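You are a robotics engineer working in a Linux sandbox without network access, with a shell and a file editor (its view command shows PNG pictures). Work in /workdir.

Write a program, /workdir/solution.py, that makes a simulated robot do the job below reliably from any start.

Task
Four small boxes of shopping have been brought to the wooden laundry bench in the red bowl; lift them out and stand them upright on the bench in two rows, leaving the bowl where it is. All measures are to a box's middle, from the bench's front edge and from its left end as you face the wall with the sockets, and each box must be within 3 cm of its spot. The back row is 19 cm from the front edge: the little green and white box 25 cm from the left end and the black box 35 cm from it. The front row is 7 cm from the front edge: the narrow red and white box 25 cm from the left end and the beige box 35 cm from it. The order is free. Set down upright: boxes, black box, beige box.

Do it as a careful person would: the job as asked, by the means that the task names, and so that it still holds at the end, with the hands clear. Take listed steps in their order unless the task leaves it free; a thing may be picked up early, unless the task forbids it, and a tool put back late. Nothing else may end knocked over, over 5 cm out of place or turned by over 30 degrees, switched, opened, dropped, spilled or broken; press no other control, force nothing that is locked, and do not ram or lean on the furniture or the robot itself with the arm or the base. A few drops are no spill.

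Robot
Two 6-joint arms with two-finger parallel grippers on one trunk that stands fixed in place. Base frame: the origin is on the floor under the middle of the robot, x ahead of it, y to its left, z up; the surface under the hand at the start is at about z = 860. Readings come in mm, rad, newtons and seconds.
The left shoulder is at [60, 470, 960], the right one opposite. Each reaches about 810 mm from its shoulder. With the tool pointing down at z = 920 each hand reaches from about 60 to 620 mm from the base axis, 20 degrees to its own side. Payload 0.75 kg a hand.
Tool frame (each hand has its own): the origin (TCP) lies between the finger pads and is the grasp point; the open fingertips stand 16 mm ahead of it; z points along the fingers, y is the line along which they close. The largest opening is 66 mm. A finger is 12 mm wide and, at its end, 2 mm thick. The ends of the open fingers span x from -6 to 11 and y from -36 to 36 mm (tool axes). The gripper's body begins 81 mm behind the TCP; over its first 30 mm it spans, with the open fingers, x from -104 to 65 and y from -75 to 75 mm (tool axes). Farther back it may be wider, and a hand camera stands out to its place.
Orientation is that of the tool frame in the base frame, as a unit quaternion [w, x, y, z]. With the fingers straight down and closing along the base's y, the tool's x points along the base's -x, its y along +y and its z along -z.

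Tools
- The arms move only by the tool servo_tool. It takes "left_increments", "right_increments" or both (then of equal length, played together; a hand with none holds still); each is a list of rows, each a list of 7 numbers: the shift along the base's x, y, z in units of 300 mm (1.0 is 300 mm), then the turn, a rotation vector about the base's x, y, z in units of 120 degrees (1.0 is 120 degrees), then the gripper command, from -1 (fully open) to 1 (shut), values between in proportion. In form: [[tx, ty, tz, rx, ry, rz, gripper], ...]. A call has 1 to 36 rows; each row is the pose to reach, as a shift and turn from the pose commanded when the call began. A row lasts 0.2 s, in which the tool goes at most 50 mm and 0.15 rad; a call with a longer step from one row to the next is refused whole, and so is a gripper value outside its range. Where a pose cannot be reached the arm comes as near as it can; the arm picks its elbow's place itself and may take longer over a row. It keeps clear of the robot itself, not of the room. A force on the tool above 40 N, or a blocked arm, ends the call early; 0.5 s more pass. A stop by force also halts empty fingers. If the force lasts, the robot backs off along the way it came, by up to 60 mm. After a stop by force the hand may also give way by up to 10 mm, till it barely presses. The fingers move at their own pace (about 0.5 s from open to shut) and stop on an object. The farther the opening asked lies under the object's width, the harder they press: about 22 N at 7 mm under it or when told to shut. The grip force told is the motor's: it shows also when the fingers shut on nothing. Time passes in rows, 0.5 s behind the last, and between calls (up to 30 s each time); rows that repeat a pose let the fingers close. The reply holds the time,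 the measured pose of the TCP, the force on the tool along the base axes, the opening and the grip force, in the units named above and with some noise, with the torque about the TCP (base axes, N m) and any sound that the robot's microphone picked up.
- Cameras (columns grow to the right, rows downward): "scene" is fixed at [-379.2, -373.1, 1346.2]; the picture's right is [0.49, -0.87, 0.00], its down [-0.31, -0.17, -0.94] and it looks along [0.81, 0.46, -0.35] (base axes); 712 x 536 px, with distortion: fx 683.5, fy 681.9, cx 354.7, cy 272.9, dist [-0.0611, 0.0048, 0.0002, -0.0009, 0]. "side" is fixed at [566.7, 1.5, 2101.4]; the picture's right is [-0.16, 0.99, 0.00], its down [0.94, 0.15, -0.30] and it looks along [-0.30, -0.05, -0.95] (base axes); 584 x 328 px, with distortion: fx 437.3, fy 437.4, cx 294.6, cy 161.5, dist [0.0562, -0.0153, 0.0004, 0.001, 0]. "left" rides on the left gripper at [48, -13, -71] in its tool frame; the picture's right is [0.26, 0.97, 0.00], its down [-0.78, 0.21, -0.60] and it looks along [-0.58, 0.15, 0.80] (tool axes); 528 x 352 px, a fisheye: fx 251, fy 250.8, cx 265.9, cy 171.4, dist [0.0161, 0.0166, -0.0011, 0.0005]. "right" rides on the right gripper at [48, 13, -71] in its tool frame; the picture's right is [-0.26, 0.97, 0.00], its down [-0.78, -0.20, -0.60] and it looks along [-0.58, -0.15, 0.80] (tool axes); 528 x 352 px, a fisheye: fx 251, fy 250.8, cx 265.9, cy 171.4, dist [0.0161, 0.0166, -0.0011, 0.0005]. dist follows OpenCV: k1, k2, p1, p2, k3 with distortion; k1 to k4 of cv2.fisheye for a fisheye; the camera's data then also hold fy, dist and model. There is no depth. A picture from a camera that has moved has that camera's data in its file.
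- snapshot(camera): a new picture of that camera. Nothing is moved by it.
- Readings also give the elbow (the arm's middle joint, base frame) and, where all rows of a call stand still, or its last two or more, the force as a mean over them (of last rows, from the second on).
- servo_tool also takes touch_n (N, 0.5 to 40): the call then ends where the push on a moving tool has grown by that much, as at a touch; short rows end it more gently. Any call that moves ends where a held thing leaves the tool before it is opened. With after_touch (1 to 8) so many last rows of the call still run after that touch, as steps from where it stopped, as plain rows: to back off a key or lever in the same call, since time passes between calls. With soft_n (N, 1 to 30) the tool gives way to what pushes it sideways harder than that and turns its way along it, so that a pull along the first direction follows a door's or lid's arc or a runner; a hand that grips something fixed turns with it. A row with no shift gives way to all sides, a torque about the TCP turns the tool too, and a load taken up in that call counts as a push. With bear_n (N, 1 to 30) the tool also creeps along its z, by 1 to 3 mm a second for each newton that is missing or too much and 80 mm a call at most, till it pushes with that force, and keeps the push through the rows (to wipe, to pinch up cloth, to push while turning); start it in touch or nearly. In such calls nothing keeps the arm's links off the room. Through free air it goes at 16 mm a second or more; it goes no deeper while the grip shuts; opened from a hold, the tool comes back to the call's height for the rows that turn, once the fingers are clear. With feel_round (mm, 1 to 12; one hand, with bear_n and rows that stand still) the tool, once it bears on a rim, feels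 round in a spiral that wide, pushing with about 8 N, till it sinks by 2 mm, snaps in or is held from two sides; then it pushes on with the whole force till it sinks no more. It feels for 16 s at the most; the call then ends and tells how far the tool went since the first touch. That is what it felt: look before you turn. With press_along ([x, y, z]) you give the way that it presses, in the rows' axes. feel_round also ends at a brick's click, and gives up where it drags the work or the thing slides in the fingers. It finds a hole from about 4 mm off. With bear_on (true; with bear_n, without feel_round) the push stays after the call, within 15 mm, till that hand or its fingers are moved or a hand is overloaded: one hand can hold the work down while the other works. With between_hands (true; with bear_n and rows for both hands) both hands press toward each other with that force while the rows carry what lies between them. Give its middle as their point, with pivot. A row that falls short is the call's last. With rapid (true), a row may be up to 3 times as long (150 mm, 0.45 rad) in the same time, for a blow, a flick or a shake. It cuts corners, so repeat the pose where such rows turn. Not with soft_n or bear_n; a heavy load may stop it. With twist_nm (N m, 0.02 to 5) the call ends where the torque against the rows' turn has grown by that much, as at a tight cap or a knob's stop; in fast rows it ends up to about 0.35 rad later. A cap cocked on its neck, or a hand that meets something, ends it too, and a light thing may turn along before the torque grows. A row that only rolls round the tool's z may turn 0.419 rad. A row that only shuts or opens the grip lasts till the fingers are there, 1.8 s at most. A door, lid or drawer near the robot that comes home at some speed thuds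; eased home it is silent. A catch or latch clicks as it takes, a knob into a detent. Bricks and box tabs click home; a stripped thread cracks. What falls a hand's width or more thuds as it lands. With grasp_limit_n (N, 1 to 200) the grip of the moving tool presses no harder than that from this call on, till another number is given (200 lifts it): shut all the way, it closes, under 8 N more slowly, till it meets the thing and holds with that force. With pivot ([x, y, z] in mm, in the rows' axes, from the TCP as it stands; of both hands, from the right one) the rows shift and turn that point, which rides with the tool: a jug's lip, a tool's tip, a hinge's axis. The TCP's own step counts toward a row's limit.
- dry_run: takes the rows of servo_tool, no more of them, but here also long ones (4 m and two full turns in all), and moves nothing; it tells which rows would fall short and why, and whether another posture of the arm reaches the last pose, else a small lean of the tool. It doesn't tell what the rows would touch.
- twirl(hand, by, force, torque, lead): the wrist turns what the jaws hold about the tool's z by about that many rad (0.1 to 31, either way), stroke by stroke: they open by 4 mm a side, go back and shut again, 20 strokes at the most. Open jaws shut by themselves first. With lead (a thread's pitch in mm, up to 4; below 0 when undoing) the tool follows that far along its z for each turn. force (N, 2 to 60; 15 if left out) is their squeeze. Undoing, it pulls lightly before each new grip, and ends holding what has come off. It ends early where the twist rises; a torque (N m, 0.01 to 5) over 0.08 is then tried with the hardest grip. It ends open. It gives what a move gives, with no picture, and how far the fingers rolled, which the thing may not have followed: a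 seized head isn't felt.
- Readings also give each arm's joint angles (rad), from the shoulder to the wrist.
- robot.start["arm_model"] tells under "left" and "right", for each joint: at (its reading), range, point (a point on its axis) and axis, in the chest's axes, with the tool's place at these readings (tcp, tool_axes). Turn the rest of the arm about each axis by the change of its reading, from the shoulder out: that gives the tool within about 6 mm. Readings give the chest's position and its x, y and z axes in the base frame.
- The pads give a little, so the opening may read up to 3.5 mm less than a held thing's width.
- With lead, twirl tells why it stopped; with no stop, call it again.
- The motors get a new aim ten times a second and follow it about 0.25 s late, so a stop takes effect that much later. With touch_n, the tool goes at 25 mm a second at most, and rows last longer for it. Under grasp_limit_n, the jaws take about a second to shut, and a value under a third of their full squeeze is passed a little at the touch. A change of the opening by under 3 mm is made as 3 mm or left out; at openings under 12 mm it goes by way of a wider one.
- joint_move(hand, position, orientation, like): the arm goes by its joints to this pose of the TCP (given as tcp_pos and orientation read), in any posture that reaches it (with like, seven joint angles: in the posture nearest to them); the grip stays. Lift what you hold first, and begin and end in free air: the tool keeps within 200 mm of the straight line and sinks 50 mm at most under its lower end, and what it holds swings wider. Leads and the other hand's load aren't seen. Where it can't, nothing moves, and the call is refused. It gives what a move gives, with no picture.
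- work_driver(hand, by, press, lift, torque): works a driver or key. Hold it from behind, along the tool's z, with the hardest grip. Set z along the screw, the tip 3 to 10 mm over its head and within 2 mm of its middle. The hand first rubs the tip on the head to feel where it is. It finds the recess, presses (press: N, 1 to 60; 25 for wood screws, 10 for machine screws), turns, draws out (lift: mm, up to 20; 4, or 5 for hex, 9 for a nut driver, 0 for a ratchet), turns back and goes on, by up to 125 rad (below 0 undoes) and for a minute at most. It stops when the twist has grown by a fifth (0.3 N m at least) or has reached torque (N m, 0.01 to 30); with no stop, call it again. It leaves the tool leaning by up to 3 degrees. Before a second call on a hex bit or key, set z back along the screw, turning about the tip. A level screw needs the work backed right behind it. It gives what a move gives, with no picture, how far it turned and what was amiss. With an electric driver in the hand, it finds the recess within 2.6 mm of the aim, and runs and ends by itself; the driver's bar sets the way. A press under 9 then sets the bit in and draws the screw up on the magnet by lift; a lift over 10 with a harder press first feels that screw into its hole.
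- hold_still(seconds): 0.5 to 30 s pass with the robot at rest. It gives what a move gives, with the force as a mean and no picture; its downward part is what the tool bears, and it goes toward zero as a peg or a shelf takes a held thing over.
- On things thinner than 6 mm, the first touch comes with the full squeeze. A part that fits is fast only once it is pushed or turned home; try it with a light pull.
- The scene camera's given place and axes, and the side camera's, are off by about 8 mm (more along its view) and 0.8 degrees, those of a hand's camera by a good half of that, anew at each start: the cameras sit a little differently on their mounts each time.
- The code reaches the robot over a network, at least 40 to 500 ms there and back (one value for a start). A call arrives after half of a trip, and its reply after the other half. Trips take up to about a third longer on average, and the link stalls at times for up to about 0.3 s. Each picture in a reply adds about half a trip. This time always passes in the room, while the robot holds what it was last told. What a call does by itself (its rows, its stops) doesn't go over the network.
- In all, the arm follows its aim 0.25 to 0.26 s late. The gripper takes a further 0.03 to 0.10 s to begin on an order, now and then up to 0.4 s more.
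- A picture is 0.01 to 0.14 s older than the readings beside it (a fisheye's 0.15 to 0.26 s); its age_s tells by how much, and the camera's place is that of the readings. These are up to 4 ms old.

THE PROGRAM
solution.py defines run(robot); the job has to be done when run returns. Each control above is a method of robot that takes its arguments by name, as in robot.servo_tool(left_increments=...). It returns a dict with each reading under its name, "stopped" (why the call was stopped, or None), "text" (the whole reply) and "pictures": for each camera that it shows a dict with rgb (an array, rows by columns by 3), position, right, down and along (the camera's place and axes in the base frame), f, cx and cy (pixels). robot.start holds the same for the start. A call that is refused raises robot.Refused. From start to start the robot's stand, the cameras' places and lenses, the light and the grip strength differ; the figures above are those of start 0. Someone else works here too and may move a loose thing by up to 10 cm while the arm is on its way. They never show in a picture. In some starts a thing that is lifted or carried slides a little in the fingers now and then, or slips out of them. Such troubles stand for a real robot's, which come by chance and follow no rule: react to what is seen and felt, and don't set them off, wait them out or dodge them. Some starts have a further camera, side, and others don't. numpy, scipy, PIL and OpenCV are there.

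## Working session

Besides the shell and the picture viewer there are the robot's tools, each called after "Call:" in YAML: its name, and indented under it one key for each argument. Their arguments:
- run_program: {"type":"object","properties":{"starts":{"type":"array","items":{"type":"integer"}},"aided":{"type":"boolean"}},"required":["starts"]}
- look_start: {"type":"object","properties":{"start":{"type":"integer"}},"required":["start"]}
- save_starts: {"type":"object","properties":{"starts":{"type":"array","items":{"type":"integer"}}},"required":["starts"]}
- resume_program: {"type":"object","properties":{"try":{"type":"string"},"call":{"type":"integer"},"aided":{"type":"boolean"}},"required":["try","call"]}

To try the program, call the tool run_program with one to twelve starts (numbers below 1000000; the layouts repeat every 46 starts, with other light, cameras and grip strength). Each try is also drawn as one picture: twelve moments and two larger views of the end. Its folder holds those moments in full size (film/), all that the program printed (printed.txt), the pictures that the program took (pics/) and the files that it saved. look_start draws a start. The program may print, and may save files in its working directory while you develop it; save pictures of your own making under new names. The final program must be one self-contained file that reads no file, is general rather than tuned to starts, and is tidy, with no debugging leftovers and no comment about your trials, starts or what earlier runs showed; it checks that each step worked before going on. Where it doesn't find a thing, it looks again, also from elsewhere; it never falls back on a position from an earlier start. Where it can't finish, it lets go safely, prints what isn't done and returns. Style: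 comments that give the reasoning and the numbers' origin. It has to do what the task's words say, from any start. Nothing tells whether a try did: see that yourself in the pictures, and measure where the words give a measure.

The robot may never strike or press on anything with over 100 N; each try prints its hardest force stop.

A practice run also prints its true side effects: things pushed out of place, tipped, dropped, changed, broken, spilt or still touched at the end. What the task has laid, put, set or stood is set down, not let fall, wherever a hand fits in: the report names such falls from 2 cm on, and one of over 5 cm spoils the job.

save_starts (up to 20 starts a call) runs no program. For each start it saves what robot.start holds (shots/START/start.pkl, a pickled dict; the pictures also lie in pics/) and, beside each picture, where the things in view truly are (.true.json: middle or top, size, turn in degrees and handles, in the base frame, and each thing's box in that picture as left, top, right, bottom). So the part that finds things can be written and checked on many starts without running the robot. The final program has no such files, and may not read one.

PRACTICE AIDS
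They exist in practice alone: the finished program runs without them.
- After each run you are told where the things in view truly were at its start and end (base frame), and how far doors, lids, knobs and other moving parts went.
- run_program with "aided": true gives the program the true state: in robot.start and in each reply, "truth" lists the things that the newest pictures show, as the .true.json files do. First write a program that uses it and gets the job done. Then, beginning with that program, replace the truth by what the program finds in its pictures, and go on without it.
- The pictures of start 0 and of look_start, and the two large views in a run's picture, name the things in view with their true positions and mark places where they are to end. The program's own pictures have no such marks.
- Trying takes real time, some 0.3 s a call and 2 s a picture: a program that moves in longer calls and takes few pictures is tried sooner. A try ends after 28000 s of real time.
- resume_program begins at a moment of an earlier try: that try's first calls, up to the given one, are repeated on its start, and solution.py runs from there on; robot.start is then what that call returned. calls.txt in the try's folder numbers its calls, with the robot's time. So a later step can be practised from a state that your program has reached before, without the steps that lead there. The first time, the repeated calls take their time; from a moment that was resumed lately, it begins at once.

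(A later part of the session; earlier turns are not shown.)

View /workdir/view/a.png

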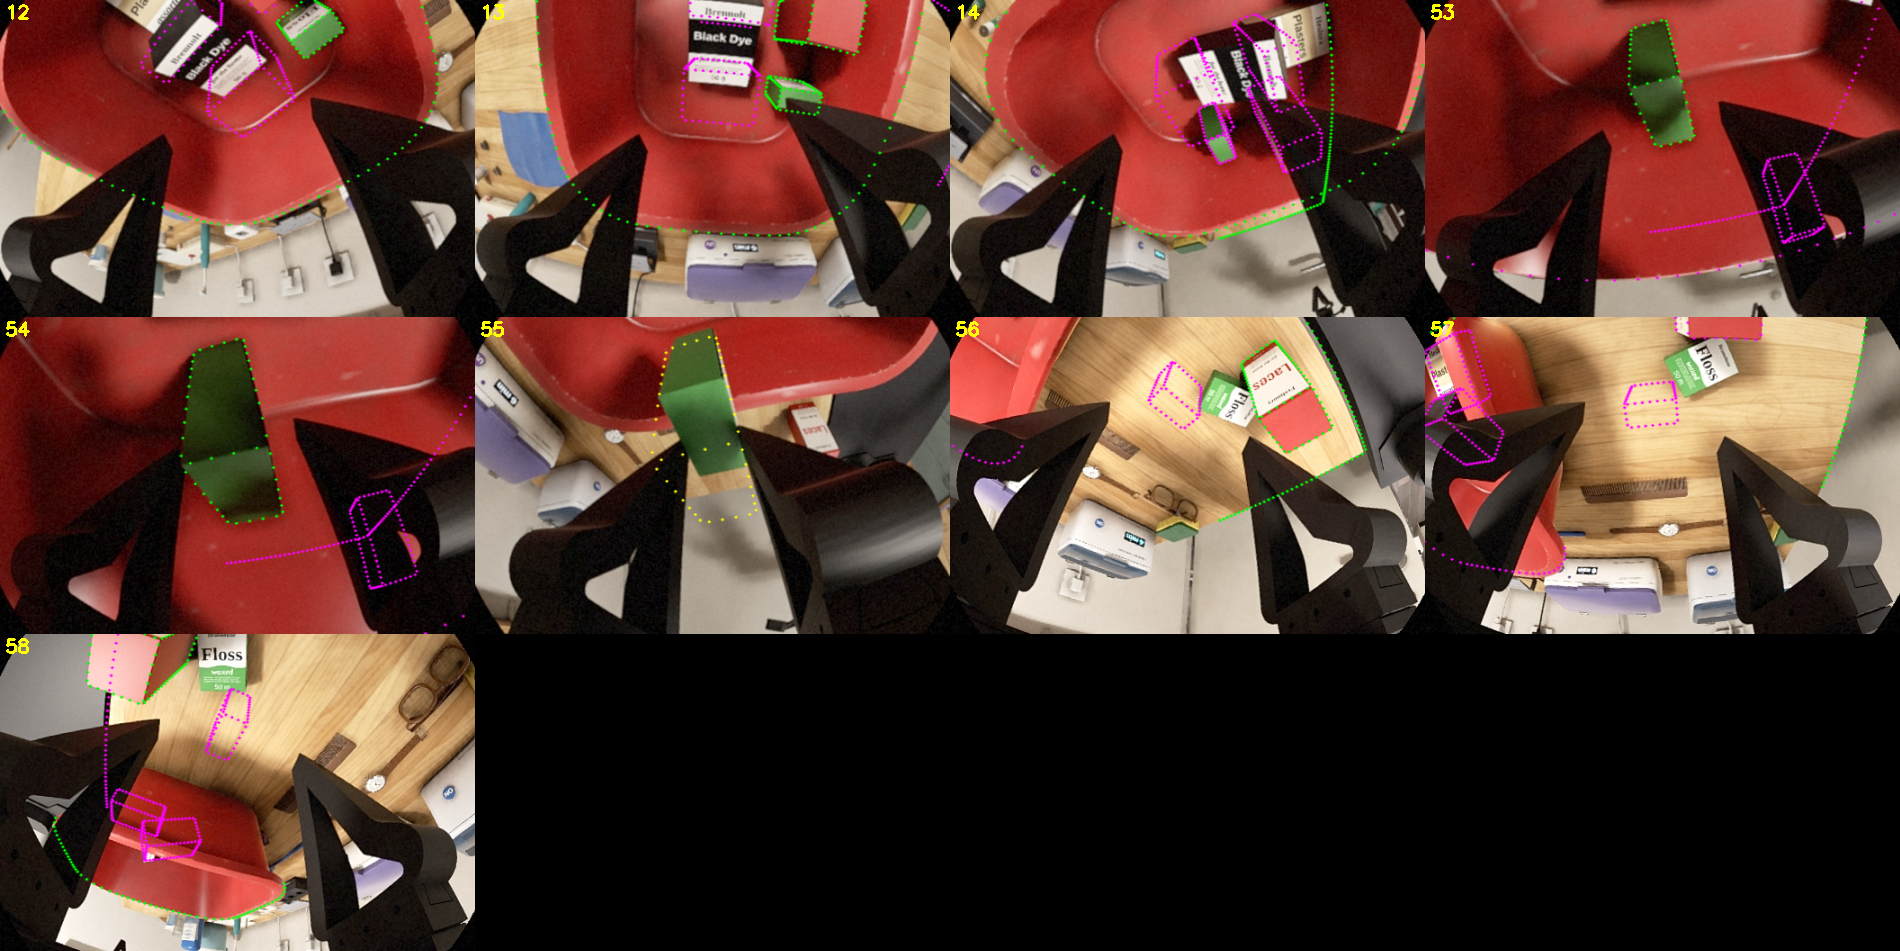

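```bash
cd /workdir && wc -l src/*.py && cat dev/build.sh && cat src/a_head.py src/b_picture.py
```

```text
  132 src/a_head.py
  185 src/b_picture.py
  199 src/c_world.py
  135 src/d_arm.py
  224 src/e_plan.py
  282 src/f_belief.py
  119 src/g_motion.py
  281 src/h_job.py
 1557 total
#!/bin/bash
cd /workdir
if [ "$1" = final ]; then cat src/*.py > solution.py; else cat src/*.py ${1:+dev/$1.py} dev/logger.py > solution.py; fi
python3 -c "import solution" && wc -l solution.py; rm -rf __pycache__
"""Lift four boxes out of the red bowl and stand them in two rows on the bench.

Neither arm reaches both the bowl and all four spots, so a box goes straight to
its spot where one arm can do that with room to spare, and otherwise by way of a
place on the bench that both arms reach.  Everything is located with the hand
cameras, by fitting the outlines of the boxes, the bowl and the bench to the
pictures; the same fits tell how far each hand truly is from where it is read.
Lengths are in mm; a pose or frame is a 4 x 4 matrix, in the base frame unless said.
"""
import contextlib
import itertools

import cv2
import numpy as np
from scipy.optimize import least_squares
from scipy.spatial.transform import Rotation

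# ---------------------------------------------------------------- the job

# Each box's measured size (through its two labelled faces, across them, height) and
# its spot as the task gives it (from the bench's front edge, from its left end).
# Tall boxes come first, since a short one is hard to reach beside them.
SIZES = {"black": (50, 70, 100), "red": (50, 50, 120),
         "green": (25, 50, 70), "beige": (30, 70, 100)}
SPOTS = {"black": (190, 350), "red": (70, 250),
         "green": (190, 250), "beige": (70, 350)}

BENCH_Z = 860.0          # the surface under the hands, from the robot's description
BENCH_FREE = 285.0       # oddments lie on the bench from this far behind its edge
BOWL_FLOOR_Z = BENCH_Z + 4.0
RIM_Z = BENCH_Z + 150.0
# The bowl (360 x 320 x 150) is a rectangle with these half sides, grown outward
# by the first number of each pair at the height given by the second.
BOWL_CORE = np.array([95.0, 75.0])
BOWL_WALL = np.array([[45, BENCH_Z + 2], [69, RIM_Z - 3], [82, RIM_Z - 4], [82, RIM_Z - 14]])
RIM_OUT, RIM_ROLL = 77.0, 8.0    # the rolled rim: its middle's offset and its radius

OPEN = 66.0              # the gripper's largest opening


# ---------------------------------------------------------------- geometry

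def turn(vector):
    """The matrix of a rotation vector, or of each of a stack."""
    flat = np.reshape(vector, (-1, 3))
    return Rotation.from_rotvec(flat).as_matrix().reshape(np.shape(vector) + (3,))


def turn_of(matrix):
    return Rotation.from_matrix(matrix).as_rotvec()


def pose(place=(0, 0, 0), axes=np.eye(3)):
    """One pose, or a stack of them where place or axes are stacks."""
    place, axes = np.asarray(place, float), np.asarray(axes, float)
    result = np.zeros(np.broadcast_shapes(place.shape[:-1], axes.shape[:-2]) + (4, 4))
    result[..., :3, :3], result[..., :3, 3], result[..., 3, 3] = axes, place, 1
    return result


def yawed(angle):
    return turn(np.multiply.outer(angle, [0, 0, 1.0]))


def inverse(frame):
    return np.linalg.inv(frame)


def carry(frames, points):
    """Points given in a frame (or in each of a stack of frames), in the base frame."""
    return points @ np.swapaxes(frames[..., :3, :3], -1, -2) + frames[..., None, :3, 3]


def displaced(frame, twist):
    """The frame shifted and turned about its origin by a twist (six numbers, base axes)."""
    return pose(frame[..., :3, 3] + twist[..., :3], turn(twist[..., 3:]) @ frame[..., :3, :3])


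def twist_to(target, frame):
    """The twist that displaces frame to target."""
    spin = turn_of(target[..., :3, :3] @ np.swapaxes(frame[..., :3, :3], -1, -2))
    return np.concatenate([target[..., :3, 3] - frame[..., :3, 3], spin], axis=-1)


def apart(one, other, lever=0.0):
    """The distance between poses; a turn counts as the way that a lever's end goes."""
    if lever:
        return np.linalg.norm(twist_to(one, other) * np.repeat([1, lever], 3), axis=-1)
    return np.linalg.norm(one[..., :3, 3] - other[..., :3, 3], axis=-1)


def raised(frame, height):
    return pose(np.multiply.outer(height, [0, 0, 1])) @ frame


def backed(tool, distance):
    """The tool drawn back along its fingers."""
    return tool @ pose((0, 0, -distance))


def hand_axes(yaw, lean):
    """Fingers down and closing along y, leant toward the camera's side, then yawed."""
    return yawed(yaw) @ turn([0, -lean, 0]) @ np.diag([-1.0, 1, -1])


def squared(frame, direction):
    """The frame turned about its origin, the shortest way, till an axis lies along direction."""
    parts = np.asarray(direction) @ frame[:3, :3]
    axis = np.argmax(np.abs(parts))
    spin = Rotation.align_vectors(direction, frame[:3, axis] * np.sign(parts[axis]))[0]
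    return pose(frame[:3, 3], spin.as_matrix() @ frame[:3, :3])


def between(frames, step=12.0, step_turn=0.07):
    """Closely spaced poses along straight lines from each frame to the next."""
    path = [frames[0][None]]
    for a, b in zip(frames, frames[1:]):
        twist = twist_to(b, a)
        count = int(max(apart(a, b) / step, np.linalg.norm(twist[3:]) / step_turn)) + 1
        path.append(displaced(a, np.arange(1, count + 1)[:, None] / count * twist))
    return np.concatenate(path)


def grid(*ranges):
    """All combinations of the ranges' values, one to a row."""
    return np.stack(np.meshgrid(*ranges, indexing="ij"), axis=-1).reshape(-1, len(ranges))


def rounded_distance(points, half):
    """Signed distance of points from a centred rectangle or cuboid."""
    over = np.abs(points) - half
    return np.linalg.norm(np.maximum(over, 0), axis=-1) + np.minimum(over.max(axis=-1), 0)


# ---------------------------------------------------------------- pictures

class Outline:
    """Sample points on a thing's edges, with the edges' directions, in its own frame.

    An edge is its two ends, and optionally two normals: it shows only to an eye on the
    outer side of one of them.  With a hue (weights of log red, green and blue) the edges
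    run anticlockwise and count only where that hue is stronger inside than outside.
    """

    def __init__(self, edges, spacing, hue=None):
        points, tangents, faces, number = [], [], [], []
        for k, (a, b, *normals) in enumerate(edges):
            a, b = np.asarray(a, float), np.asarray(b, float)
            length = np.linalg.norm(b - a)
            count = max(round(length / spacing), 1)
            points += [a + (b - a) * (i + 0.5) / count for i in range(count)]
            tangents += [(b - a) / length] * count
            faces += [normals or np.zeros((2, 3))] * count
            number += [k] * count
        self.points, self.tangents = np.array(points), np.array(tangents)
        self.faces, self.edge, self.hue = np.array(faces, float), np.array(number), hue

    def facing(self, frames):
        """How fully each point shows, from 0 to 1; frames are in the camera's frame.

        Edges seen end-on and faces seen edge-on count little, or their points would
        all gather on one line of the picture.
        """
        sight = inverse(frames)[..., None, :3, 3] - self.points
        sight /= np.linalg.norm(sight, axis=-1, keepdims=True)
        turned = np.einsum("...ni,nki->...nk", sight, self.faces).max(axis=-1)
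        return np.clip(turned / 0.15, 0, 1) * np.linalg.norm(np.cross(sight, self.tangents), axis=-1)


def sample(image, pixels):
    """The image's values at pixels (..., 2), interpolated; zero outside it."""
    flat = pixels.reshape(-1, 2).astype(np.float32)
    block = np.resize(flat, (len(flat) // 1024 + 1, 1024, 2))     # remap takes no long rows
    values = cv2.remap(image, block, None, cv2.INTER_LINEAR).reshape(-1, *image.shape[2:])
    return values[:len(flat)].reshape(pixels.shape[:-1] + image.shape[2:])


class Picture:
    """A hand camera's picture, prepared for fitting outlines to it."""

    def __init__(self, data):
        self.focal = np.array([data["f"], data["fy"]])
        self.centre = np.array([data["cx"], data["cy"]])
        self.bend = np.r_[data["dist"][::-1], 1]
        self.read_pose = pose(data["position"], Rotation.from_matrix(
            np.c_[data["right"], data["down"], data["along"]]).as_matrix())
        # In logarithms a step in colour counts alike in light and in shade; the added
        # 20 keeps the grain of the darkest parts from counting as edges.
        self.log = np.log(cv2.GaussianBlur(data["rgb"].astype(np.float32), (0, 0), 0.7) + 20)
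        self.gradients = {}
        # The part that shows the room; the fisheye's image circle cuts off the corners.
        self.free = np.zeros(self.log.shape[:2], np.float32)
        cv2.circle(self.free, tuple(self.centre.astype(int)), int(0.52 * self.log.shape[1]), 1, -1)
        self.free[[0, 1, -2, -1]] = self.free[:, [0, 1, -2, -1]] = 0

    def project(self, points):
        """Pixels of points given in the camera's frame (OpenCV's fisheye model)."""
        off_axis = np.maximum(np.hypot(points[..., 0], points[..., 1]), 1e-6)
        angle = np.minimum(np.arctan2(off_axis, points[..., 2]), 1.6)
        scale = angle * np.polyval(self.bend, angle ** 2) / off_axis
        return self.centre + self.focal * points[..., :2] * scale[..., None]

    def trace(self, frames, outline):
        """The outline's pixels and the unit normals of its edges there."""
        pixels = self.project(carry(frames, outline.points))
        step = self.project(carry(frames, outline.points + outline.tangents)) - pixels
        length = np.linalg.norm(step, axis=-1, keepdims=True)
        return pixels, step[..., ::-1] * [1, -1] / np.maximum(length, 1e-6)

    def strength(self, pixels, normals, blur, hue):
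        """From 0 to 1: how plainly an edge with that normal runs through each pixel."""
        if blur not in self.gradients:
            # Scaled so that the slope at a blurred step equals the step's height.
            smooth = cv2.GaussianBlur(self.log, (0, 0), blur) * 2.5 * (blur + 0.5)
            self.gradients[blur] = np.gradient(smooth, axis=(1, 0))
        dx, dy = (sample(slope, pixels) for slope in self.gradients[blur])
        nx, ny = normals[..., :1].astype(np.float32), normals[..., 1:].astype(np.float32)
        across, along = dx * nx + dy * ny, dy * nx - dx * ny
        if hue is None:
            across, along = np.linalg.norm(across, axis=-1), np.linalg.norm(along, axis=-1)
        else:
            across, along = across @ hue, np.abs(along @ hue)
        # What changes along the edge as well is print or grain, and is taken off.
        step = np.maximum(across - 1.5 * along, 0)
        return step / (step + 0.2)           # a step by a fifth counts half

    def edge_offsets(self, pixels, normals, outline, span):
        """For each pixel, how far along its normal the nearest plain edge lies, and how plain."""
        shifts = np.arange(-span, span + 0.1, 0.25)
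        probes = pixels[:, None] + shifts[:, None] * normals[:, None]
        profile = self.strength(probes, normals[:, None], 0.7, outline.hue)
        # Neighbours on one edge are pooled, which leaves long straight edges standing.
        index = np.arange(len(pixels))
        pool = (outline.edge[:, None] == outline.edge) & (np.abs(index[:, None] - index) <= 1)
        profile = pool @ profile / pool.sum(axis=1, keepdims=True)
        best = np.argmax(profile, axis=1)
        return shifts[best], profile[index, best] * (np.abs(shifts[best]) < span)

    def likeness(self, points, colours):
        """What share of the points (in the camera's frame) has one of the colours; 0.5 if none shows.

        A colour is three ranges: of log red/green, log green/blue and log brightness.
        """
        pixels = self.project(points)
        red, green, blue = np.moveaxis(sample(self.log, pixels), -1, 0)
        values = np.stack([red - green, green - blue, np.maximum(red, green)], axis=-1)[..., None, :]
        low, high = np.moveaxis(colours, -1, 0)
        beyond = np.maximum(low - values, values - high) / [0.12, 0.12, 0.3]
        liked, free = np.clip(1 - beyond, 0, 1).prod(axis=-1).max(axis=-1), sample(self.free, pixels)
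        return ((free * liked).sum(axis=-1) + 0.5) / (free.sum(axis=-1) + 1)


CHANCE = 0.25            # about the edge strength that a misplaced outline gathers


def support(picture, outline, frames, shown, blur, par=CHANCE):
    """How well the shown points of an outline lie on edges, for each frame."""
    pixels, normals = picture.trace(frames, outline)
    gain = picture.strength(pixels, normals, blur, outline.hue) - par
    return (shown * sample(picture.free, pixels) * gain).sum(axis=-1)


class Overlay:
    """An outline laid over a picture; shown tells how fully each of its points shows.

    frames_at maps deviations, each with a standard spread of one, to the outline's frame
    in the camera's frame.
    """

    def __init__(self, picture, outline, shown, frames_at):
        self.picture, self.outline, self.shown, self.frames_at = picture, outline, shown, frames_at

    def support(self, deviations, blur):
        return support(self.picture, self.outline, self.frames_at(deviations), self.shown, blur)

    def snap(self, deviations, span):
        """Pair the points with the edges that lie within span pixels of them."""
        self.pixels, self.normals = self.picture.trace(self.frames_at(deviations), self.outline)
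        self.offsets, plain = self.picture.edge_offsets(self.pixels, self.normals, self.outline, span)
        self.used = self.shown * (sample(self.picture.free, self.pixels) > 0.99)
        # Each is taken as good to only 2 px: neighbours share the errors of shape and lens.
        self.weights = self.used * plain * (plain > CHANCE) / 2

    def misses(self, deviations):
        pixels = self.picture.project(carry(self.frames_at(deviations), self.outline.points))
        miss = ((pixels - self.pixels) * self.normals).sum(axis=1) - self.offsets
        return self.weights * miss / (1 + miss ** 2) ** 0.25


class Fit:
    """The so many deviations at which the overlays lie best on their pictures' edges."""

    def __init__(self, count, *overlays):
        # First by trials drawn round the best so far, ever closer, as the pictures sharpen.
        draw = np.random.default_rng(0)
        best, cover = np.zeros(count), 1.5 * np.eye(count)
        for blur in (5, 5, 3, 3, 2, 2, 1):
            trials = draw.multivariate_normal(best, cover, 200)
            trials[0] = best
            merit = sum(overlay.support(trials, blur) for overlay in overlays)
            ranked = trials[np.argsort(0.25 * np.square(trials).sum(axis=1) - merit)[:20]]
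            best = ranked[0]
            cover = 0.15 * cover + 0.85 * (ranked - best).T @ (ranked - best) / len(ranked)
        # Then by least squares to the edges nearby.
        for span in (4, 2):
            for overlay in overlays:
                overlay.snap(best, span)
            result = least_squares(lambda u: np.hstack([u, *(one.misses(u) for one in overlays)]),
                                   best, method="lm", max_nfev=60)
            best = result.x
        self.deviations, self.cover = best, inverse(result.jac.T @ result.jac)
        self.frame = overlays[0].frames_at(best)
        self.points = sum(overlay.used.sum() for overlay in overlays)
        self.quality = CHANCE + sum(one.support(best, 1) for one in overlays) / max(self.points, 3)

    def merit(self, par=CHANCE):
        return (self.quality - par) * self.points
```

```bash
cd /workdir && cat src/c_world.py src/d_arm.py
```

```text
# ---------------------------------------------------------------- the things

# Each thing's colour (see Picture.likeness), wide enough for gloss and any colour cast.
COLOURS = {"bench": ((0.05, 0.45), (0.2, 0.6), (4.2, 6)),
           "bowl": ((0.6, 1.6), (-0.05, 0.3), (3.7, 6)),
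           "black": ((-0.05, 0.28), (-0.05, 0.2), (0, 4.8)),
           "red": ((0.45, 1.5), (-0.05, 0.25), (4.8, 6)),
           "green": ((-0.7, -0.08), (0.28, 1.0), (4.0, 6)),
           "beige": ((-0.03, 0.22), (0.06, 0.32), (5.0, 6)),
           "label": ((-0.08, 0.22), (-0.05, 0.25), (4.9, 6))}
# Each label's coloured band: its height over the box's middle, in parts of the box's height,
# and weights of log red, green and blue that tell it from the label's white by about 1.
BANDS = {"black": (0.22, (0, -0.8, 0)), "red": (-0.45, (0, -0.8, 0)),
         "green": (-0.3, (-0.8, 0, 0)), "beige": (0.22, (0, 3, -3))}

# A box rests upright, or lies on one of its labelled faces or on one of its sides.
UPRIGHT = np.eye(3)[None]
LYING = turn(np.pi / 2 * np.array([[0, 1, 0], [1, 0, 0], [0, -1, 0], [-1, 0, 0]]))


class Thing:
    frame = None         # None while it is not known where the thing is
    doubted = False      # a picture did not show it at its frame, so it has to be found anew
    telling = 24         # so many points of its outline have to show to raise a doubt

    def __str__(self):
        return f"the {self.name}" + " box" * (self.name in SIZES)

    def wanted(self):
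        return self.frame is None or self.doubted

    def colours(self, _frame):
        """Points on the thing, and the colours that they may have."""
        return self.patch, [COLOURS[self.name]]


class Bench(Thing):
    """Its frame is at the front left corner, with x toward the wall and y to the left."""
    name, telling = "bench", np.inf      # it cannot be moved
    patch = grid((20, 100, 180), (-20, -100, -180), [0])     # points that have its colour

    def outline(self, _eye):
        # Wood is yellower and lighter than what lies round it.  From outside, the top's
        # side faces show as well, so each edge is used only from over the bench.
        # As measured, the edges show about 3 mm farther out than they are.
        inward_x, inward_y = (1, 0, 0), (0, -1, 0)
        front = [((-3, -y, 0), (-3, -y - 90, 0), inward_x, inward_x) for y in range(0, 630, 90)]
        end = [((x + 90, 2, 0), (x, 2, 0), inward_y, inward_y) for x in range(0, 360, 90)]
        return Outline(front + end, 12, hue=(2.0, 0.0, -1.3))

    def guesses(self, _world):
        """Any corner that a robot standing about square to the bench has in reach."""
        x, y, yaw = grid(range(130, 290, 10), range(150, 700, 10), np.radians(range(-12, 13, 4))).T
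        return pose(np.c_[x, y, np.full(len(x), BENCH_Z)], yawed(yaw))


class Bowl(Thing):
    """Its frame is on the bench under its middle, with x along its longer side."""
    name, telling = "bowl", 36
    patch = np.array([[x, y, 135] for x, y in grid((-150, 0, 150), (-130, 0, 130)) if x or y])

    def outline(self, eye):
        """The outer contour of the rolled rim, seen from eye (in the bowl's frame)."""
        ring, faces = [], []
        for quarter, corner in enumerate([(1, 1), (-1, 1), (-1, -1), (1, -1)]):
            for angle in np.linspace(0, np.pi / 2, 7) + quarter * np.pi / 2:
                outward = np.array([np.cos(angle), np.sin(angle), 0])
                middle = np.r_[BOWL_CORE * corner, RIM_Z - BENCH_Z - RIM_ROLL] + RIM_OUT * outward
                # The sight line grazes the roll where the roll's normal is square to it.
                sight = middle - eye
                normal = np.array([0, 0, sight @ outward]) - sight[2] * outward
                ring.append(middle + RIM_ROLL * normal / np.linalg.norm(normal))
                # From outside the wall's slope, the rim lies red on red before the wall.
                faces.append([0, 0, 0.2] - outward)
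        return Outline(zip(ring, ring[1:] + ring[:1], faces, faces), 14, hue=(1.0, -1.0, 0.0))

    def guesses(self, _world):
        x, y, yaw = grid(range(250, 500, 14), range(-560, 160, 14), np.radians(range(-90, 90, 15))).T
        return pose(np.c_[x, y, np.full(len(x), BENCH_Z)], yawed(yaw))

    def offset(self, points):
        """How far outside the core rectangle the points lie."""
        return rounded_distance(carry(inverse(self.frame), points)[..., :2], BOWL_CORE)


class Box(Thing):
    """Its frame is at its middle, with the axes in the order of its size and z to its top."""
    # Nine points that make a square grid when seen along any axis.
    patch = np.array([[x, y, (x + y + 1) % 3 - 1] for x, y in grid((-1, 0, 1), (-1, 0, 1))]) / 3

    def __init__(self, name):
        self.name, self.size = name, np.array(SIZES[name], float)
        edges = []
        for axis, one, two in itertools.product(range(3), (-1, 1), (-1, 1)):
            along, first, second = np.roll(np.eye(3), -axis, axis=0) * [[1], [one], [two]]
            middle, half = (first + second) * self.size / 2, along * self.size / 2
            edges.append((middle - half, middle + half, first, second))
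        self.edges = Outline(edges, 7)

    def outline(self, _eye):
        return self.edges

    def colours(self, frame):
        up = frame[2, :3].round()
        labels = [COLOURS["label"]] * bool(up[0])
        return np.where(up, up / 2, self.patch) * self.size, [COLOURS[self.name], *labels]

    def guesses(self, world, attitude=UPRIGHT[0]):
        """Places on the bowl's floor and on the bench round it."""
        x, y = grid(range(10, 340, 6), range(-900, 0, 6)).T
        places = carry(world.bench.frame, np.c_[x, y, np.full(len(x), self.height(attitude) / 2)])
        offset = world.bowl.offset(places)
        places[offset < 45, 2] += BOWL_FLOOR_Z - BENCH_Z
        places = places[(offset < 40) | (offset > 70)]
        return pose(places[:, None], yawed(np.radians(range(-90, 90, 15))) @ attitude).reshape(-1, 4, 4)

    def height(self, frames):
        """Its extent in the vertical."""
        return np.abs(frames[..., 2, :3]) @ self.size

    def upright(self):
        return self.frame[2, 2] > 0.9

    def balls(self):
        """Small spheres (x, y, z, radius) along its outline."""
        spots = grid((-1, 0, 1), (-1, 0, 1), (-1, -0.5, 0, 0.5, 1))
        spots = spots[spots[:, :2].any(axis=1)] * (self.size / 2 - 4)
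        return np.c_[spots, np.full(len(spots), 5)]


class World:
    """What is known of the bench, the bowl and the boxes."""

    def __init__(self):
        self.bench, self.bowl = Bench(), Bowl()
        self.boxes = [Box(name) for name in SIZES]
        self.things = [self.bowl, self.bench, *self.boxes]

    def known_boxes(self, without=None):
        return [box for box in self.boxes if box.frame is not None and box is not without]

    def spots(self, box):
        """The box on its spot, with the one labelled face to the front or the other."""
        back, along = SPOTS[box.name]
        return self.bench.frame @ pose((back, -along, box.size[2] / 2), yawed(np.array([0, np.pi])))

    def ground(self, points):
        """The height of what each point is over: the bowl's floor or the bench."""
        return np.where(self.bowl.offset(points) < BOWL_WALL[1, 0], BOWL_FLOOR_Z, BENCH_Z)

    def settled(self, box, frame):
        """The box at rest on its lowest face, straight under the frame."""
        rest = squared(frame, [0, 0, 1])
        rest[2, 3] = self.ground(rest[None, :3, 3])[0] + box.height(rest) / 2
        return rest

    def room(self, points, without=None, floor=True):
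        """Distance from each point to the nearest thing that must not be touched."""
        flat = points.reshape(-1, 3)
        section = np.c_[self.bowl.offset(flat), flat[:, 2]]
        gaps = []
        for a, b in zip(BOWL_WALL, BOWL_WALL[1:]):
            part = np.clip((section - a) @ (b - a) / np.sum((b - a) ** 2), 0, 1)
            gaps.append(np.linalg.norm(section - a - part[:, None] * (b - a), axis=1) - 3)
        x, y, z = carry(inverse(self.bench.frame), flat).T
        gaps.append(np.maximum(BENCH_FREE - x, z - 55))     # comb, watch, glasses: under 55 mm
        gaps.append(480 - x)                                # the appliances at the wall
        gaps.append(np.maximum(-x, 210 - 0.4 * x - y))      # the door beyond the left end
        if floor:
            gaps.append(flat[:, 2] - BOWL_FLOOR_Z)
        for box in self.known_boxes(without):
            gaps.append(rounded_distance(carry(inverse(box.frame), flat), box.size / 2))
        return np.min(gaps, axis=0).reshape(points.shape[:-1])

    def box_room(self, box, frames):
        """The box's own clearance at each of the frames."""
        balls = box.balls()
        return (self.room(carry(frames, balls[:, :3]), box, floor=False) - balls[:, 3]).min(axis=-1)

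    def in_sight(self, eye, points, without):
        """Which points neither the bowl's wall nor a box hides from eye."""
        seen = np.ones(points.shape[:-1], bool)
        rays = eye - points
        if self.bowl.frame is not None and without is not self.bowl:
            # From the point up to the rim's height, a free ray stays on one side of the wall.
            climb = np.clip((RIM_Z - points[..., 2]) / np.maximum(rays[..., 2], 1), 0, 1)
            probes = points + np.multiply.outer([0, 0.35, 0.7, 1], climb[..., None] * rays)
            wall = np.interp(probes[..., 2], BOWL_WALL[:2, 1], BOWL_WALL[:2, 0])
            side = self.bowl.offset(probes) - wall
            seen &= (side.max(axis=0) < 0) | ((side.min(axis=0) > 0) & (side[-1] > 20))
        for box in self.known_boxes(without):
            start = carry(inverse(box.frame), points)
            along = rays @ box.frame[:3, :3] + 1e-9
            hits = np.array([(sign * (box.size / 2 + 2) - start) / along for sign in (-1, 1)])
            entry, leave = hits.min(axis=0).max(axis=-1), hits.max(axis=0).min(axis=-1)
            seen &= (entry > leave) | (leave < 0) | (entry > 1)
        return seen


# ---------------------------------------------------------------- the arms' build

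SPARE_REACH = 20.0       # so far short of straight, the elbow still has 30 degrees of bend


class Linkage:
    """An arm's kinematics and bulk, from robot.start["arm_model"]."""

    def __init__(self, side, start):
        model = start["arm_model"][side]
        self.side = side
        self.limits = np.array(model["range"])
        self.shoulder, elbow, wrist = np.add(model["point"], start["chest position"])[[1, 3, 5]]
        self.upper = np.linalg.norm(elbow - self.shoulder)
        self.fore = np.linalg.norm(wrist - elbow)
        self.hand = np.linalg.norm(np.add(model["tcp"], start["chest position"]) - wrist)
        self.reach = self.upper + self.fore - SPARE_REACH

    def stretch(self, tools):
        """The vector from the shoulder to the wrist."""
        return tools[..., :3, 3] - self.hand * tools[..., :3, 2] - self.shoulder

    def leant_in(self, tools, spare=SPARE_REACH):
        """The poses, with the wrist swung toward the shoulder as far as the reach demands."""
        line, fingers = tools[..., :3, 3] - self.shoulder, tools[..., :3, 2]
        length = np.linalg.norm(line, axis=-1)
        reach = self.upper + self.fore - spare
        allowed = (length ** 2 + self.hand ** 2 - reach ** 2) / (2 * length * self.hand)
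        angle = np.arccos((fingers * line).sum(axis=-1) / length)
        excess = np.maximum(angle - np.arccos(np.clip(allowed, -1, 1)), 0)
        spin = np.cross(fingers, line) * (excess / length / np.sin(angle))[..., None]
        return pose(tools[..., :3, 3], turn(spin) @ tools[..., :3, :3])

    def posture(self, tools):
        """Wrist and elbow places (elbow up), and the wrist's three joint angles."""
        stretch = self.stretch(tools)
        length = np.linalg.norm(stretch, axis=-1)
        heading = np.arctan2(stretch[:, 1], stretch[:, 0])
        opening = (self.upper ** 2 + length ** 2 - self.fore ** 2) / (2 * self.upper * length)
        rise = np.arcsin(stretch[:, 2] / length) + np.arccos(np.clip(opening, -1, 1))
        elbow = self.upper * np.c_[np.cos(rise) * np.cos(heading),
                                   np.cos(rise) * np.sin(heading), np.sin(rise)]
        along = stretch - elbow
        along /= np.linalg.norm(along, axis=1, keepdims=True)
        across = np.c_[-np.sin(heading), np.cos(heading), 0 * heading]
        local = np.stack([np.cross(across, along), across, along], axis=1) @ tools[:, :3, :3]
        joints = np.c_[np.arctan2(local[:, 1, 2], local[:, 0, 2]),
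                       np.arccos(np.clip(local[:, 2, 2], -1, 1)),
                       np.arctan2(local[:, 2, 1], -local[:, 2, 0])]
        return stretch + self.shoulder, elbow + self.shoulder, joints

    def joint_twists(self, tool):
        """The tool's twist for a radian of each joint, one to a column."""
        wrist, elbow, _ = (part[0] for part in self.posture(tool[None]))
        across, along = np.cross([0, 0, 1], wrist - self.shoulder), wrist - elbow
        axes = np.array([[0, 0, 1], across, across, along, np.cross(along, tool[:3, 2]), tool[:3, 2]])
        axes /= np.linalg.norm(axes, axis=1, keepdims=True)
        points = np.array([self.shoulder, self.shoulder, elbow, wrist, wrist, wrist])
        return np.c_[np.cross(axes, tool[:3, 3] - points), axes].T

    def reaches(self, tools):
        """Whether each pose is in reach, with the wrist away from its stops and from straight."""
        length = np.linalg.norm(self.stretch(tools), axis=-1)
        roll, pitch, spin = self.posture(tools)[2].T
        return ((length < self.reach + 0.1) & (length > 230) & (np.abs(roll) < 1.5)
                & (pitch > 0.45) & (pitch < self.limits[5, 1] - 0.1)
                & (np.abs(spin) < self.limits[6, 1] - 0.25))

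    def body_balls(self):
        """Spheres (x, y, z, radius; tool frame) that fill the gripper's body.

        They span what the robot's description gives: the rail, 150 mm long and 81 mm
        behind the TCP, the camera out to x = 65 and the block opposite it to x = -104.
        """
        rail = [[x, y, -97, 17] for y, xs in ((0, (-24, 16)), (30, (-20, 14)), (60, (-10, 8)))
                for x in xs]
        mirrored = np.array(rail + [[-85, 8, -114, 23]])
        camera = [50, 13 if self.side == "right" else -13, -75, 15]
        middle = [camera, [-50, 0, -122, 18], [0, 0, -130, 30], [0, 0, -165, 34], [0, 0, -200, 45]]
        return np.unique(np.vstack([mirrored, mirrored * [1, -1, 1, 1], middle]), axis=0)

    def room(self, world, tools, opening, box=None):
        """The clearance of the arm at each pose; the fingers may be at the given box."""
        body, fingers = self.body_balls(), finger_balls(opening)
        wrist, elbow, _ = self.posture(tools)
        # The forearm is about 70 mm thick; the upper arm stands over the robot's own table.
        part = np.array([0.2, 0.4, 0.6, 0.8, 1.0])[:, None]
        links = wrist[:, None] + part * (elbow - wrist)[:, None]
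        tips = carry(tools, fingers[:, :3])
        # Heights are known best, and a fingertip that brushes the bench does no harm.
        over_ground = 3 * (tips[..., 2] - fingers[:, 3] - world.ground(tools[:, None, :3, 3]))
        return np.min([(world.room(carry(tools, body[:, :3])) - body[:, 3]).min(axis=1),
                       (world.room(tips, box, floor=False) - fingers[:, 3]).min(axis=1),
                       over_ground.min(axis=1),
                       (world.room(links) - 36).min(axis=1)], axis=0)


# Corners of a finger (tool frame; y counts outward from the pad's face), triangulated
# from the hand cameras: the two of the tip, the inner one of the root, the outer edge's end.
TIP_NEAR, TIP_FAR = np.array([7.6, 0.2, 16.8]), np.array([-1.5, 0, 15.6])
ROOT, OUTER = np.array([-26, 6.6, -52]), np.array([19.2, 28, -42])
KNUCKLE = [[25, 4, -40], [26, 27, -40], [19, 6, -75], [19, 30, -75], [-22, 10, -72], [-22, 30, -72]]


def on_fingers(points, opening):
    """The given points of a finger, on the one finger and on the other."""
    return [(np.asarray(points) + [0, opening / 2, 0]) * [1, sign, 1] for sign in (1, -1)]


def finger_balls(opening):
    """Spheres that fill the fingers, which widen from the tip to 50 x 25 mm at the root."""
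    centres = [[3, 0, 10], [2, 3, -5], [-5, 7, -22], [7, 9, -22], [-12, 14, -45], [12, 15, -42],
               [-8, 17, -64], [6, 17, -64]]
    return np.c_[np.vstack(on_fingers(centres, opening)), [6, 9, 9, 10, 13, 14, 15, 15] * 2]


def finger_outline(opening):
    lines = [[TIP_NEAR, TIP_FAR], [TIP_FAR, TIP_FAR + 0.8 * (ROOT - TIP_FAR)],
             [TIP_NEAR + [0, 1, 0], TIP_NEAR + 0.6 * (OUTER - TIP_NEAR)]]
    return Outline(np.concatenate(on_fingers(lines, opening)), 2.5)


def mask_fingers(picture, tool, opening):
    """Strike the fingers from the picture's free part; tool is in the camera's frame."""
    blade, root = [TIP_NEAR, TIP_FAR, ROOT, OUTER, [19, 5, -42]], [ROOT, *KNUCKLE]
    covered = np.zeros(picture.free.shape, np.uint8)
    part = np.linspace(0, 1, 6)[:, None]
    for corners in on_fingers(blade, opening) + on_fingers(root, opening):
        # Straight edges bend in a fisheye, so each is followed point by point.
        points = np.vstack([a + part * (b - a) for a, b in itertools.combinations(corners, 2)])
        pixels = picture.project(carry(tool, points)).round().astype(np.int32)
        cv2.fillConvexPoly(covered, cv2.convexHull(pixels), 1)
    picture.free[cv2.dilate(covered, np.ones((7, 7))) > 0] = 0
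```

```bash
cd /workdir && cat src/e_plan.py
```

```text
# ---------------------------------------------------------------- planning

AMPLE_ROOM = 22.0        # more clearance than this is no better: the arm's errors are smaller
LEAST_ROOM = 6.0         # no move is made with less
TRAVEL_Z = RIM_Z + 55    # the TCP's height for an empty hand, well over the rim
SAG = 20.0               # how much lower than planned a box may hang from an outstretched arm
BACK_OFF = 75.0          # a hand comes and goes along its fingers over this length


class Transfer:
    """One arm takes a box by one grip and sets it down at one place."""

    def __init__(self, linkage, grip, opening, place, merit):
        self.linkage, self.opening, self.place, self.merit = linkage, opening, place, merit
        self.grip = grip             # the tool's pose in the box's frame


def grips_for(box, frame):
    """Ways to pinch a box that rests at frame: (tool in the box's frame, opening, penalty)."""
    height = box.height(frame)
    if abs(frame[2, 2]) > 0.7:
        # The pads stay well above the box's middle, so that it hangs straight; deep grips hold best.
        holds = [(depth, 0, 0.3 * (30 - depth)) for depth in (12, 21, 30) if depth < 0.31 * height]
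    else:
        # A lying box is best taken toward its top end, with the fingertips clear of the ground.
        holds = [(min(0.42 * height, height - 20), part * box.size[2], penalty)
                 for part, penalty in ((0.2, 0), (0, 3), (-0.25, 5), (0.35, 5))]
    # To give a box a quarter turn, the hand leans one way to take it and the other to leave it.
    leans = range(-15, 45, 5) if frame[2, 2] > 0.9 else range(-60, 65, 10)
    for axis, sign in itertools.product((0, 1), (1, -1)):
        closing = sign * frame[:3, axis]
        if box.size[axis] > OPEN - 12 or abs(closing[2]) > 0.6:
            continue
        for lean, (depth, shift, penalty) in itertools.product(leans, holds):
            place = frame[:3, 3] + shift * frame[:3, 2]
            place += (np.array([0, 0, 1]) - closing[2] * closing) * (height / 2 - depth)
            axes = hand_axes(np.arctan2(-closing[0], closing[1]), np.radians(lean))
            axes = Rotation.align_vectors(closing, axes[:, 1])[0].as_matrix() @ axes
            # A slight lean shows the camera two faces; a narrow side leaves the fingers more play.
            penalty += (lean - 15) ** 2 * 0.005 + box.size[axis] * 0.12
            yield inverse(frame) @ pose(place, axes), min(OPEN, box.size[axis] + 26), penalty


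def way_out(linkage, tools):
    """For each pose at a box, the path of the open hand from it up to the travelling height."""
    clear = backed(tools, BACK_OFF)
    rise = np.maximum(TRAVEL_Z - clear[..., 2, 3], 0)
    path = [backed(tools, distance) for distance in np.linspace(0, BACK_OFF, 4)]
    path += [raised(clear, part * rise) for part in (0.2, 0.4, 0.6, 0.8, 1)]
    return linkage.leant_in(np.array(path))


def way_across(world, linkage, box, grip, start, place):
    """The lowest clear path that carries a box from start to place, and its clearance."""
    best = None, -np.inf
    for lift in (45, 80, 115, 145, 170, 195):
        level = BENCH_Z + lift + max(box.height(start), box.height(place)) / 2
        frames = between([start, raised(start, max(level - start[2, 3], 0)),
                          raised(place, level - place[2, 3]), place])
        tools = linkage.leant_in(frames @ grip)
        if not linkage.reaches(tools).all():
            continue
        frames = tools @ inverse(grip)
        load = np.minimum(world.box_room(box, frames), world.box_room(box, raised(frames, -SAG)))
        # A box may start out close to a neighbour or the bowl's wall; while it goes
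        # straight up it only has to come no closer.
        rising = np.linalg.norm(frames[:, :2, 3] - start[:2, 3], axis=1) < 3
        load[rising & (load > min(load[0], 2) - 3)] = AMPLE_ROOM
        kept, box.frame = box.frame, None
        room = min(load.min(), linkage.room(world, tools, box.size[0]).min())
        box.frame = kept
        if room > best[1] + 1:
            best = tools, room
        if room >= AMPLE_ROOM:
            break
    return best


def coming_room(world, linkage, box, tools, opening):
    """The clearance of an open hand that comes to each pose at a box; -inf if too little."""
    # A nearly straight arm is less sure of its place: count that as lost room.
    room = 10 + (linkage.reach - np.linalg.norm(linkage.stretch(tools), axis=1)) / 2
    room = np.minimum(room, AMPLE_ROOM) * linkage.reaches(tools) * (tools[:, 2, 2] < -0.4)
    fit = np.flatnonzero(room >= LEAST_ROOM)
    for poses in way_out(linkage, tools[fit]) if len(fit) else ():
        still = room[fit] >= LEAST_ROOM
        if still.any():
            found = linkage.room(world, poses[still], opening, box) * linkage.reaches(poses[still])
            room[fit[still]] = np.minimum(room[fit[still]], found)
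    return np.where(room >= LEAST_ROOM, room, -np.inf)


def merits(world, linkage, box, start, places):
    """The grips that fit at start, and how well each then fits at each of the places."""
    grips, table, kept = [], [], box.frame
    spin = np.linalg.norm(twist_to(places, start)[:, 3:], axis=1)
    for grip, opening, penalty in grips_for(box, start):
        box.frame = start
        taking = coming_room(world, linkage, box, start[None] @ grip, opening)[0]
        if np.isfinite(taking):
            box.frame = None
            setting = coming_room(world, linkage, box, places @ grip, opening)
            grips.append((grip, opening))
            flatness = 25 * (1 + (places @ grip)[:, 2, 2]) ** 2      # a flat hand sags the most
            table.append(np.minimum(taking, setting) - penalty - spin - flatness)
    box.frame = kept
    return grips, np.reshape(table, (len(grips), len(places)))


def ranked_transfers(linkage, grips, places, table):
    for flat in np.argsort(-table, axis=None):
        row, column = np.unravel_index(flat, table.shape)
        if np.isfinite(table[row, column]):
            yield Transfer(linkage, *grips[row], places[column], table[row, column])


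def whole_room(world, box, start, transfer):
    """The least clearance of a transfer: coming, carrying and going."""
    linkage, kept = transfer.linkage, box.frame
    rooms = [way_across(world, linkage, box, transfer.grip, start, transfer.place)[1]]
    for box.frame in (start, transfer.place):
        path = way_out(linkage, box.frame @ transfer.grip)
        fits = linkage.reaches(path).all()
        rooms.append(linkage.room(world, path, transfer.opening, box).min() if fits else -np.inf)
    box.frame = kept
    return min(min(rooms), AMPLE_ROOM)


def plan_direct(world, linkages, box, start):
    """The best single transfer from start to the box's spot, and its clearance."""
    spots, rated = world.spots(box), []
    for linkage in linkages:
        grips, table = merits(world, linkage, box, start, spots)
        rated += [(transfer, whole_room(world, box, start, transfer))
                  for transfer in itertools.islice(ranked_transfers(linkage, grips, spots, table), 5)]
    return max(rated, key=lambda pair: pair[1] + pair[0].merit, default=(None, -np.inf))


def free_places(world, linkages, box, attitudes, step):
    """Free places on the bench that the arms may reach, every so many mm and degrees."""
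    x, y, yaw = grid(range(45, 240, step), range(-800, -60, step), range(-180, 180, step)).T
    frames = pose(np.c_[x, y, 0 * x], yawed(np.radians(yaw)) @ attitudes[:, None]).reshape(-1, 4, 4)
    frames = frames[frames[:, 0, 3] - np.abs(frames[:, 0, :3]) @ box.size / 2 > 10]     # no overhang
    places = raised(world.bench.frame @ frames, box.height(frames) / 2)
    for linkage in linkages:
        span = np.linalg.norm(places[:, :2, 3] - linkage.shoulder[:2], axis=1)
        places = places[span < linkage.reach + linkage.hand / 2]
    places = places[world.bowl.offset(places[:, :3, 3]) > 100]
    return places[world.box_room(box, places) > AMPLE_ROOM]


def plan_by_way_of(world, linkages, box, places, onward):
    """The best transfer to one of the places, given the merit of going on from each."""
    start, best = box.frame, (None, -np.inf)
    places, onward = places[np.isfinite(onward)], onward[np.isfinite(onward)]
    for linkage in linkages if len(places) else ():
        grips, table = merits(world, linkage, box, start, places)
        table = np.minimum(table, onward) + 0.2 * np.maximum(table, onward)
        tried = []
        for transfer in ranked_transfers(linkage, grips, places, table):
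            if best[1] > AMPLE_ROOM - 1 or len(tried) >= 10:
                break
            if sum(apart(transfer.place, other) < 20 for other in tried) >= 2:
                continue
            tried.append(transfer.place)
            room = whole_room(world, box, start, transfer)
            box.frame = transfer.place
            if room > best[1] + 1 and box.upright():
                room = min(room, plan_direct(world, linkages, box, transfer.place)[1])
            box.frame = start
            if room > best[1] + 1:
                best = transfer, room
    return best


def plan_relay(world, linkages, box):
    """The best transfer that stands the box where it can go on to its spot."""
    # A box that stands is handed from arm to arm; one that lies has mostly fallen near the spots.
    places = (free_places(world, linkages, box, UPRIGHT, 15) if box.upright()
              else free_places(world, linkages[:1], box, UPRIGHT, 30))
    # A transfer fits as well backward, so the second one is rated from the spot.
    onward = np.vstack([merits(world, linkage, box, spot, places)[1]
                        for linkage in linkages for spot in world.spots(box)])
    return plan_by_way_of(world, linkages, box, places, onward.max(axis=0, initial=-np.inf))


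def plan_laying(world, linkages, box):
    """The best transfer that lays a fallen box where a hand has the room to stand it up."""
    places, onward = [], []
    for attitude in LYING:
        places.append(free_places(world, linkages[:1], box, attitude[None], 30))
        # That hand leans by 40 or 50 degrees over the box's top end.
        rooms = [coming_room(world, linkages[0], box, places[-1] @ grip, opening)
                 for grip, opening, _ in grips_for(box, pose(axes=attitude))
                 if -0.8 < grip[2, 2] < -0.6 and grip[2, 3] > 1]
        onward.append(np.max([np.full(len(places[-1]), -np.inf), *rooms], axis=0))
    return plan_by_way_of(world, linkages, box, np.concatenate(places), np.concatenate(onward))


def plan_landing(world, linkage, box, grip, start, place):
    """Where to set down a box that has swung in the fingers: at place, near it, or lying."""
    places = np.concatenate([place[None], free_places(world, [linkage], box, UPRIGHT, 15),
                             free_places(world, [linkage], box, LYING, 30)])
    costs = np.sqrt(apart(places, place, 60)) + 5 * (1 - places[:, 2, 2])
    table = coming_room(world, linkage, box, places @ grip, OPEN) - costs
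    rated = ((way_across(world, linkage, box, grip, start, places[k])[1], k)
             for k in np.argsort(-table)[:20] if np.isfinite(table[k]))
    return next((places[k] for room, k in rated if room >= LEAST_ROOM), place)


def plan(world, linkages, box):
    """The next transfer for a box; None if there is no safe one."""
    best = plan_direct(world, linkages, box, box.frame)
    for detour in (plan_relay,) if box.upright() else (plan_relay, plan_laying):
        if best[1] < AMPLE_ROOM - 8:
            other = detour(world, linkages, box)
            # A further grip is worth its own risk only for clearly more room.
            if other[1] > best[1] + 4 or best[1] < LEAST_ROOM:
                best = other
    return best[0] if best[1] >= LEAST_ROOM else None
```

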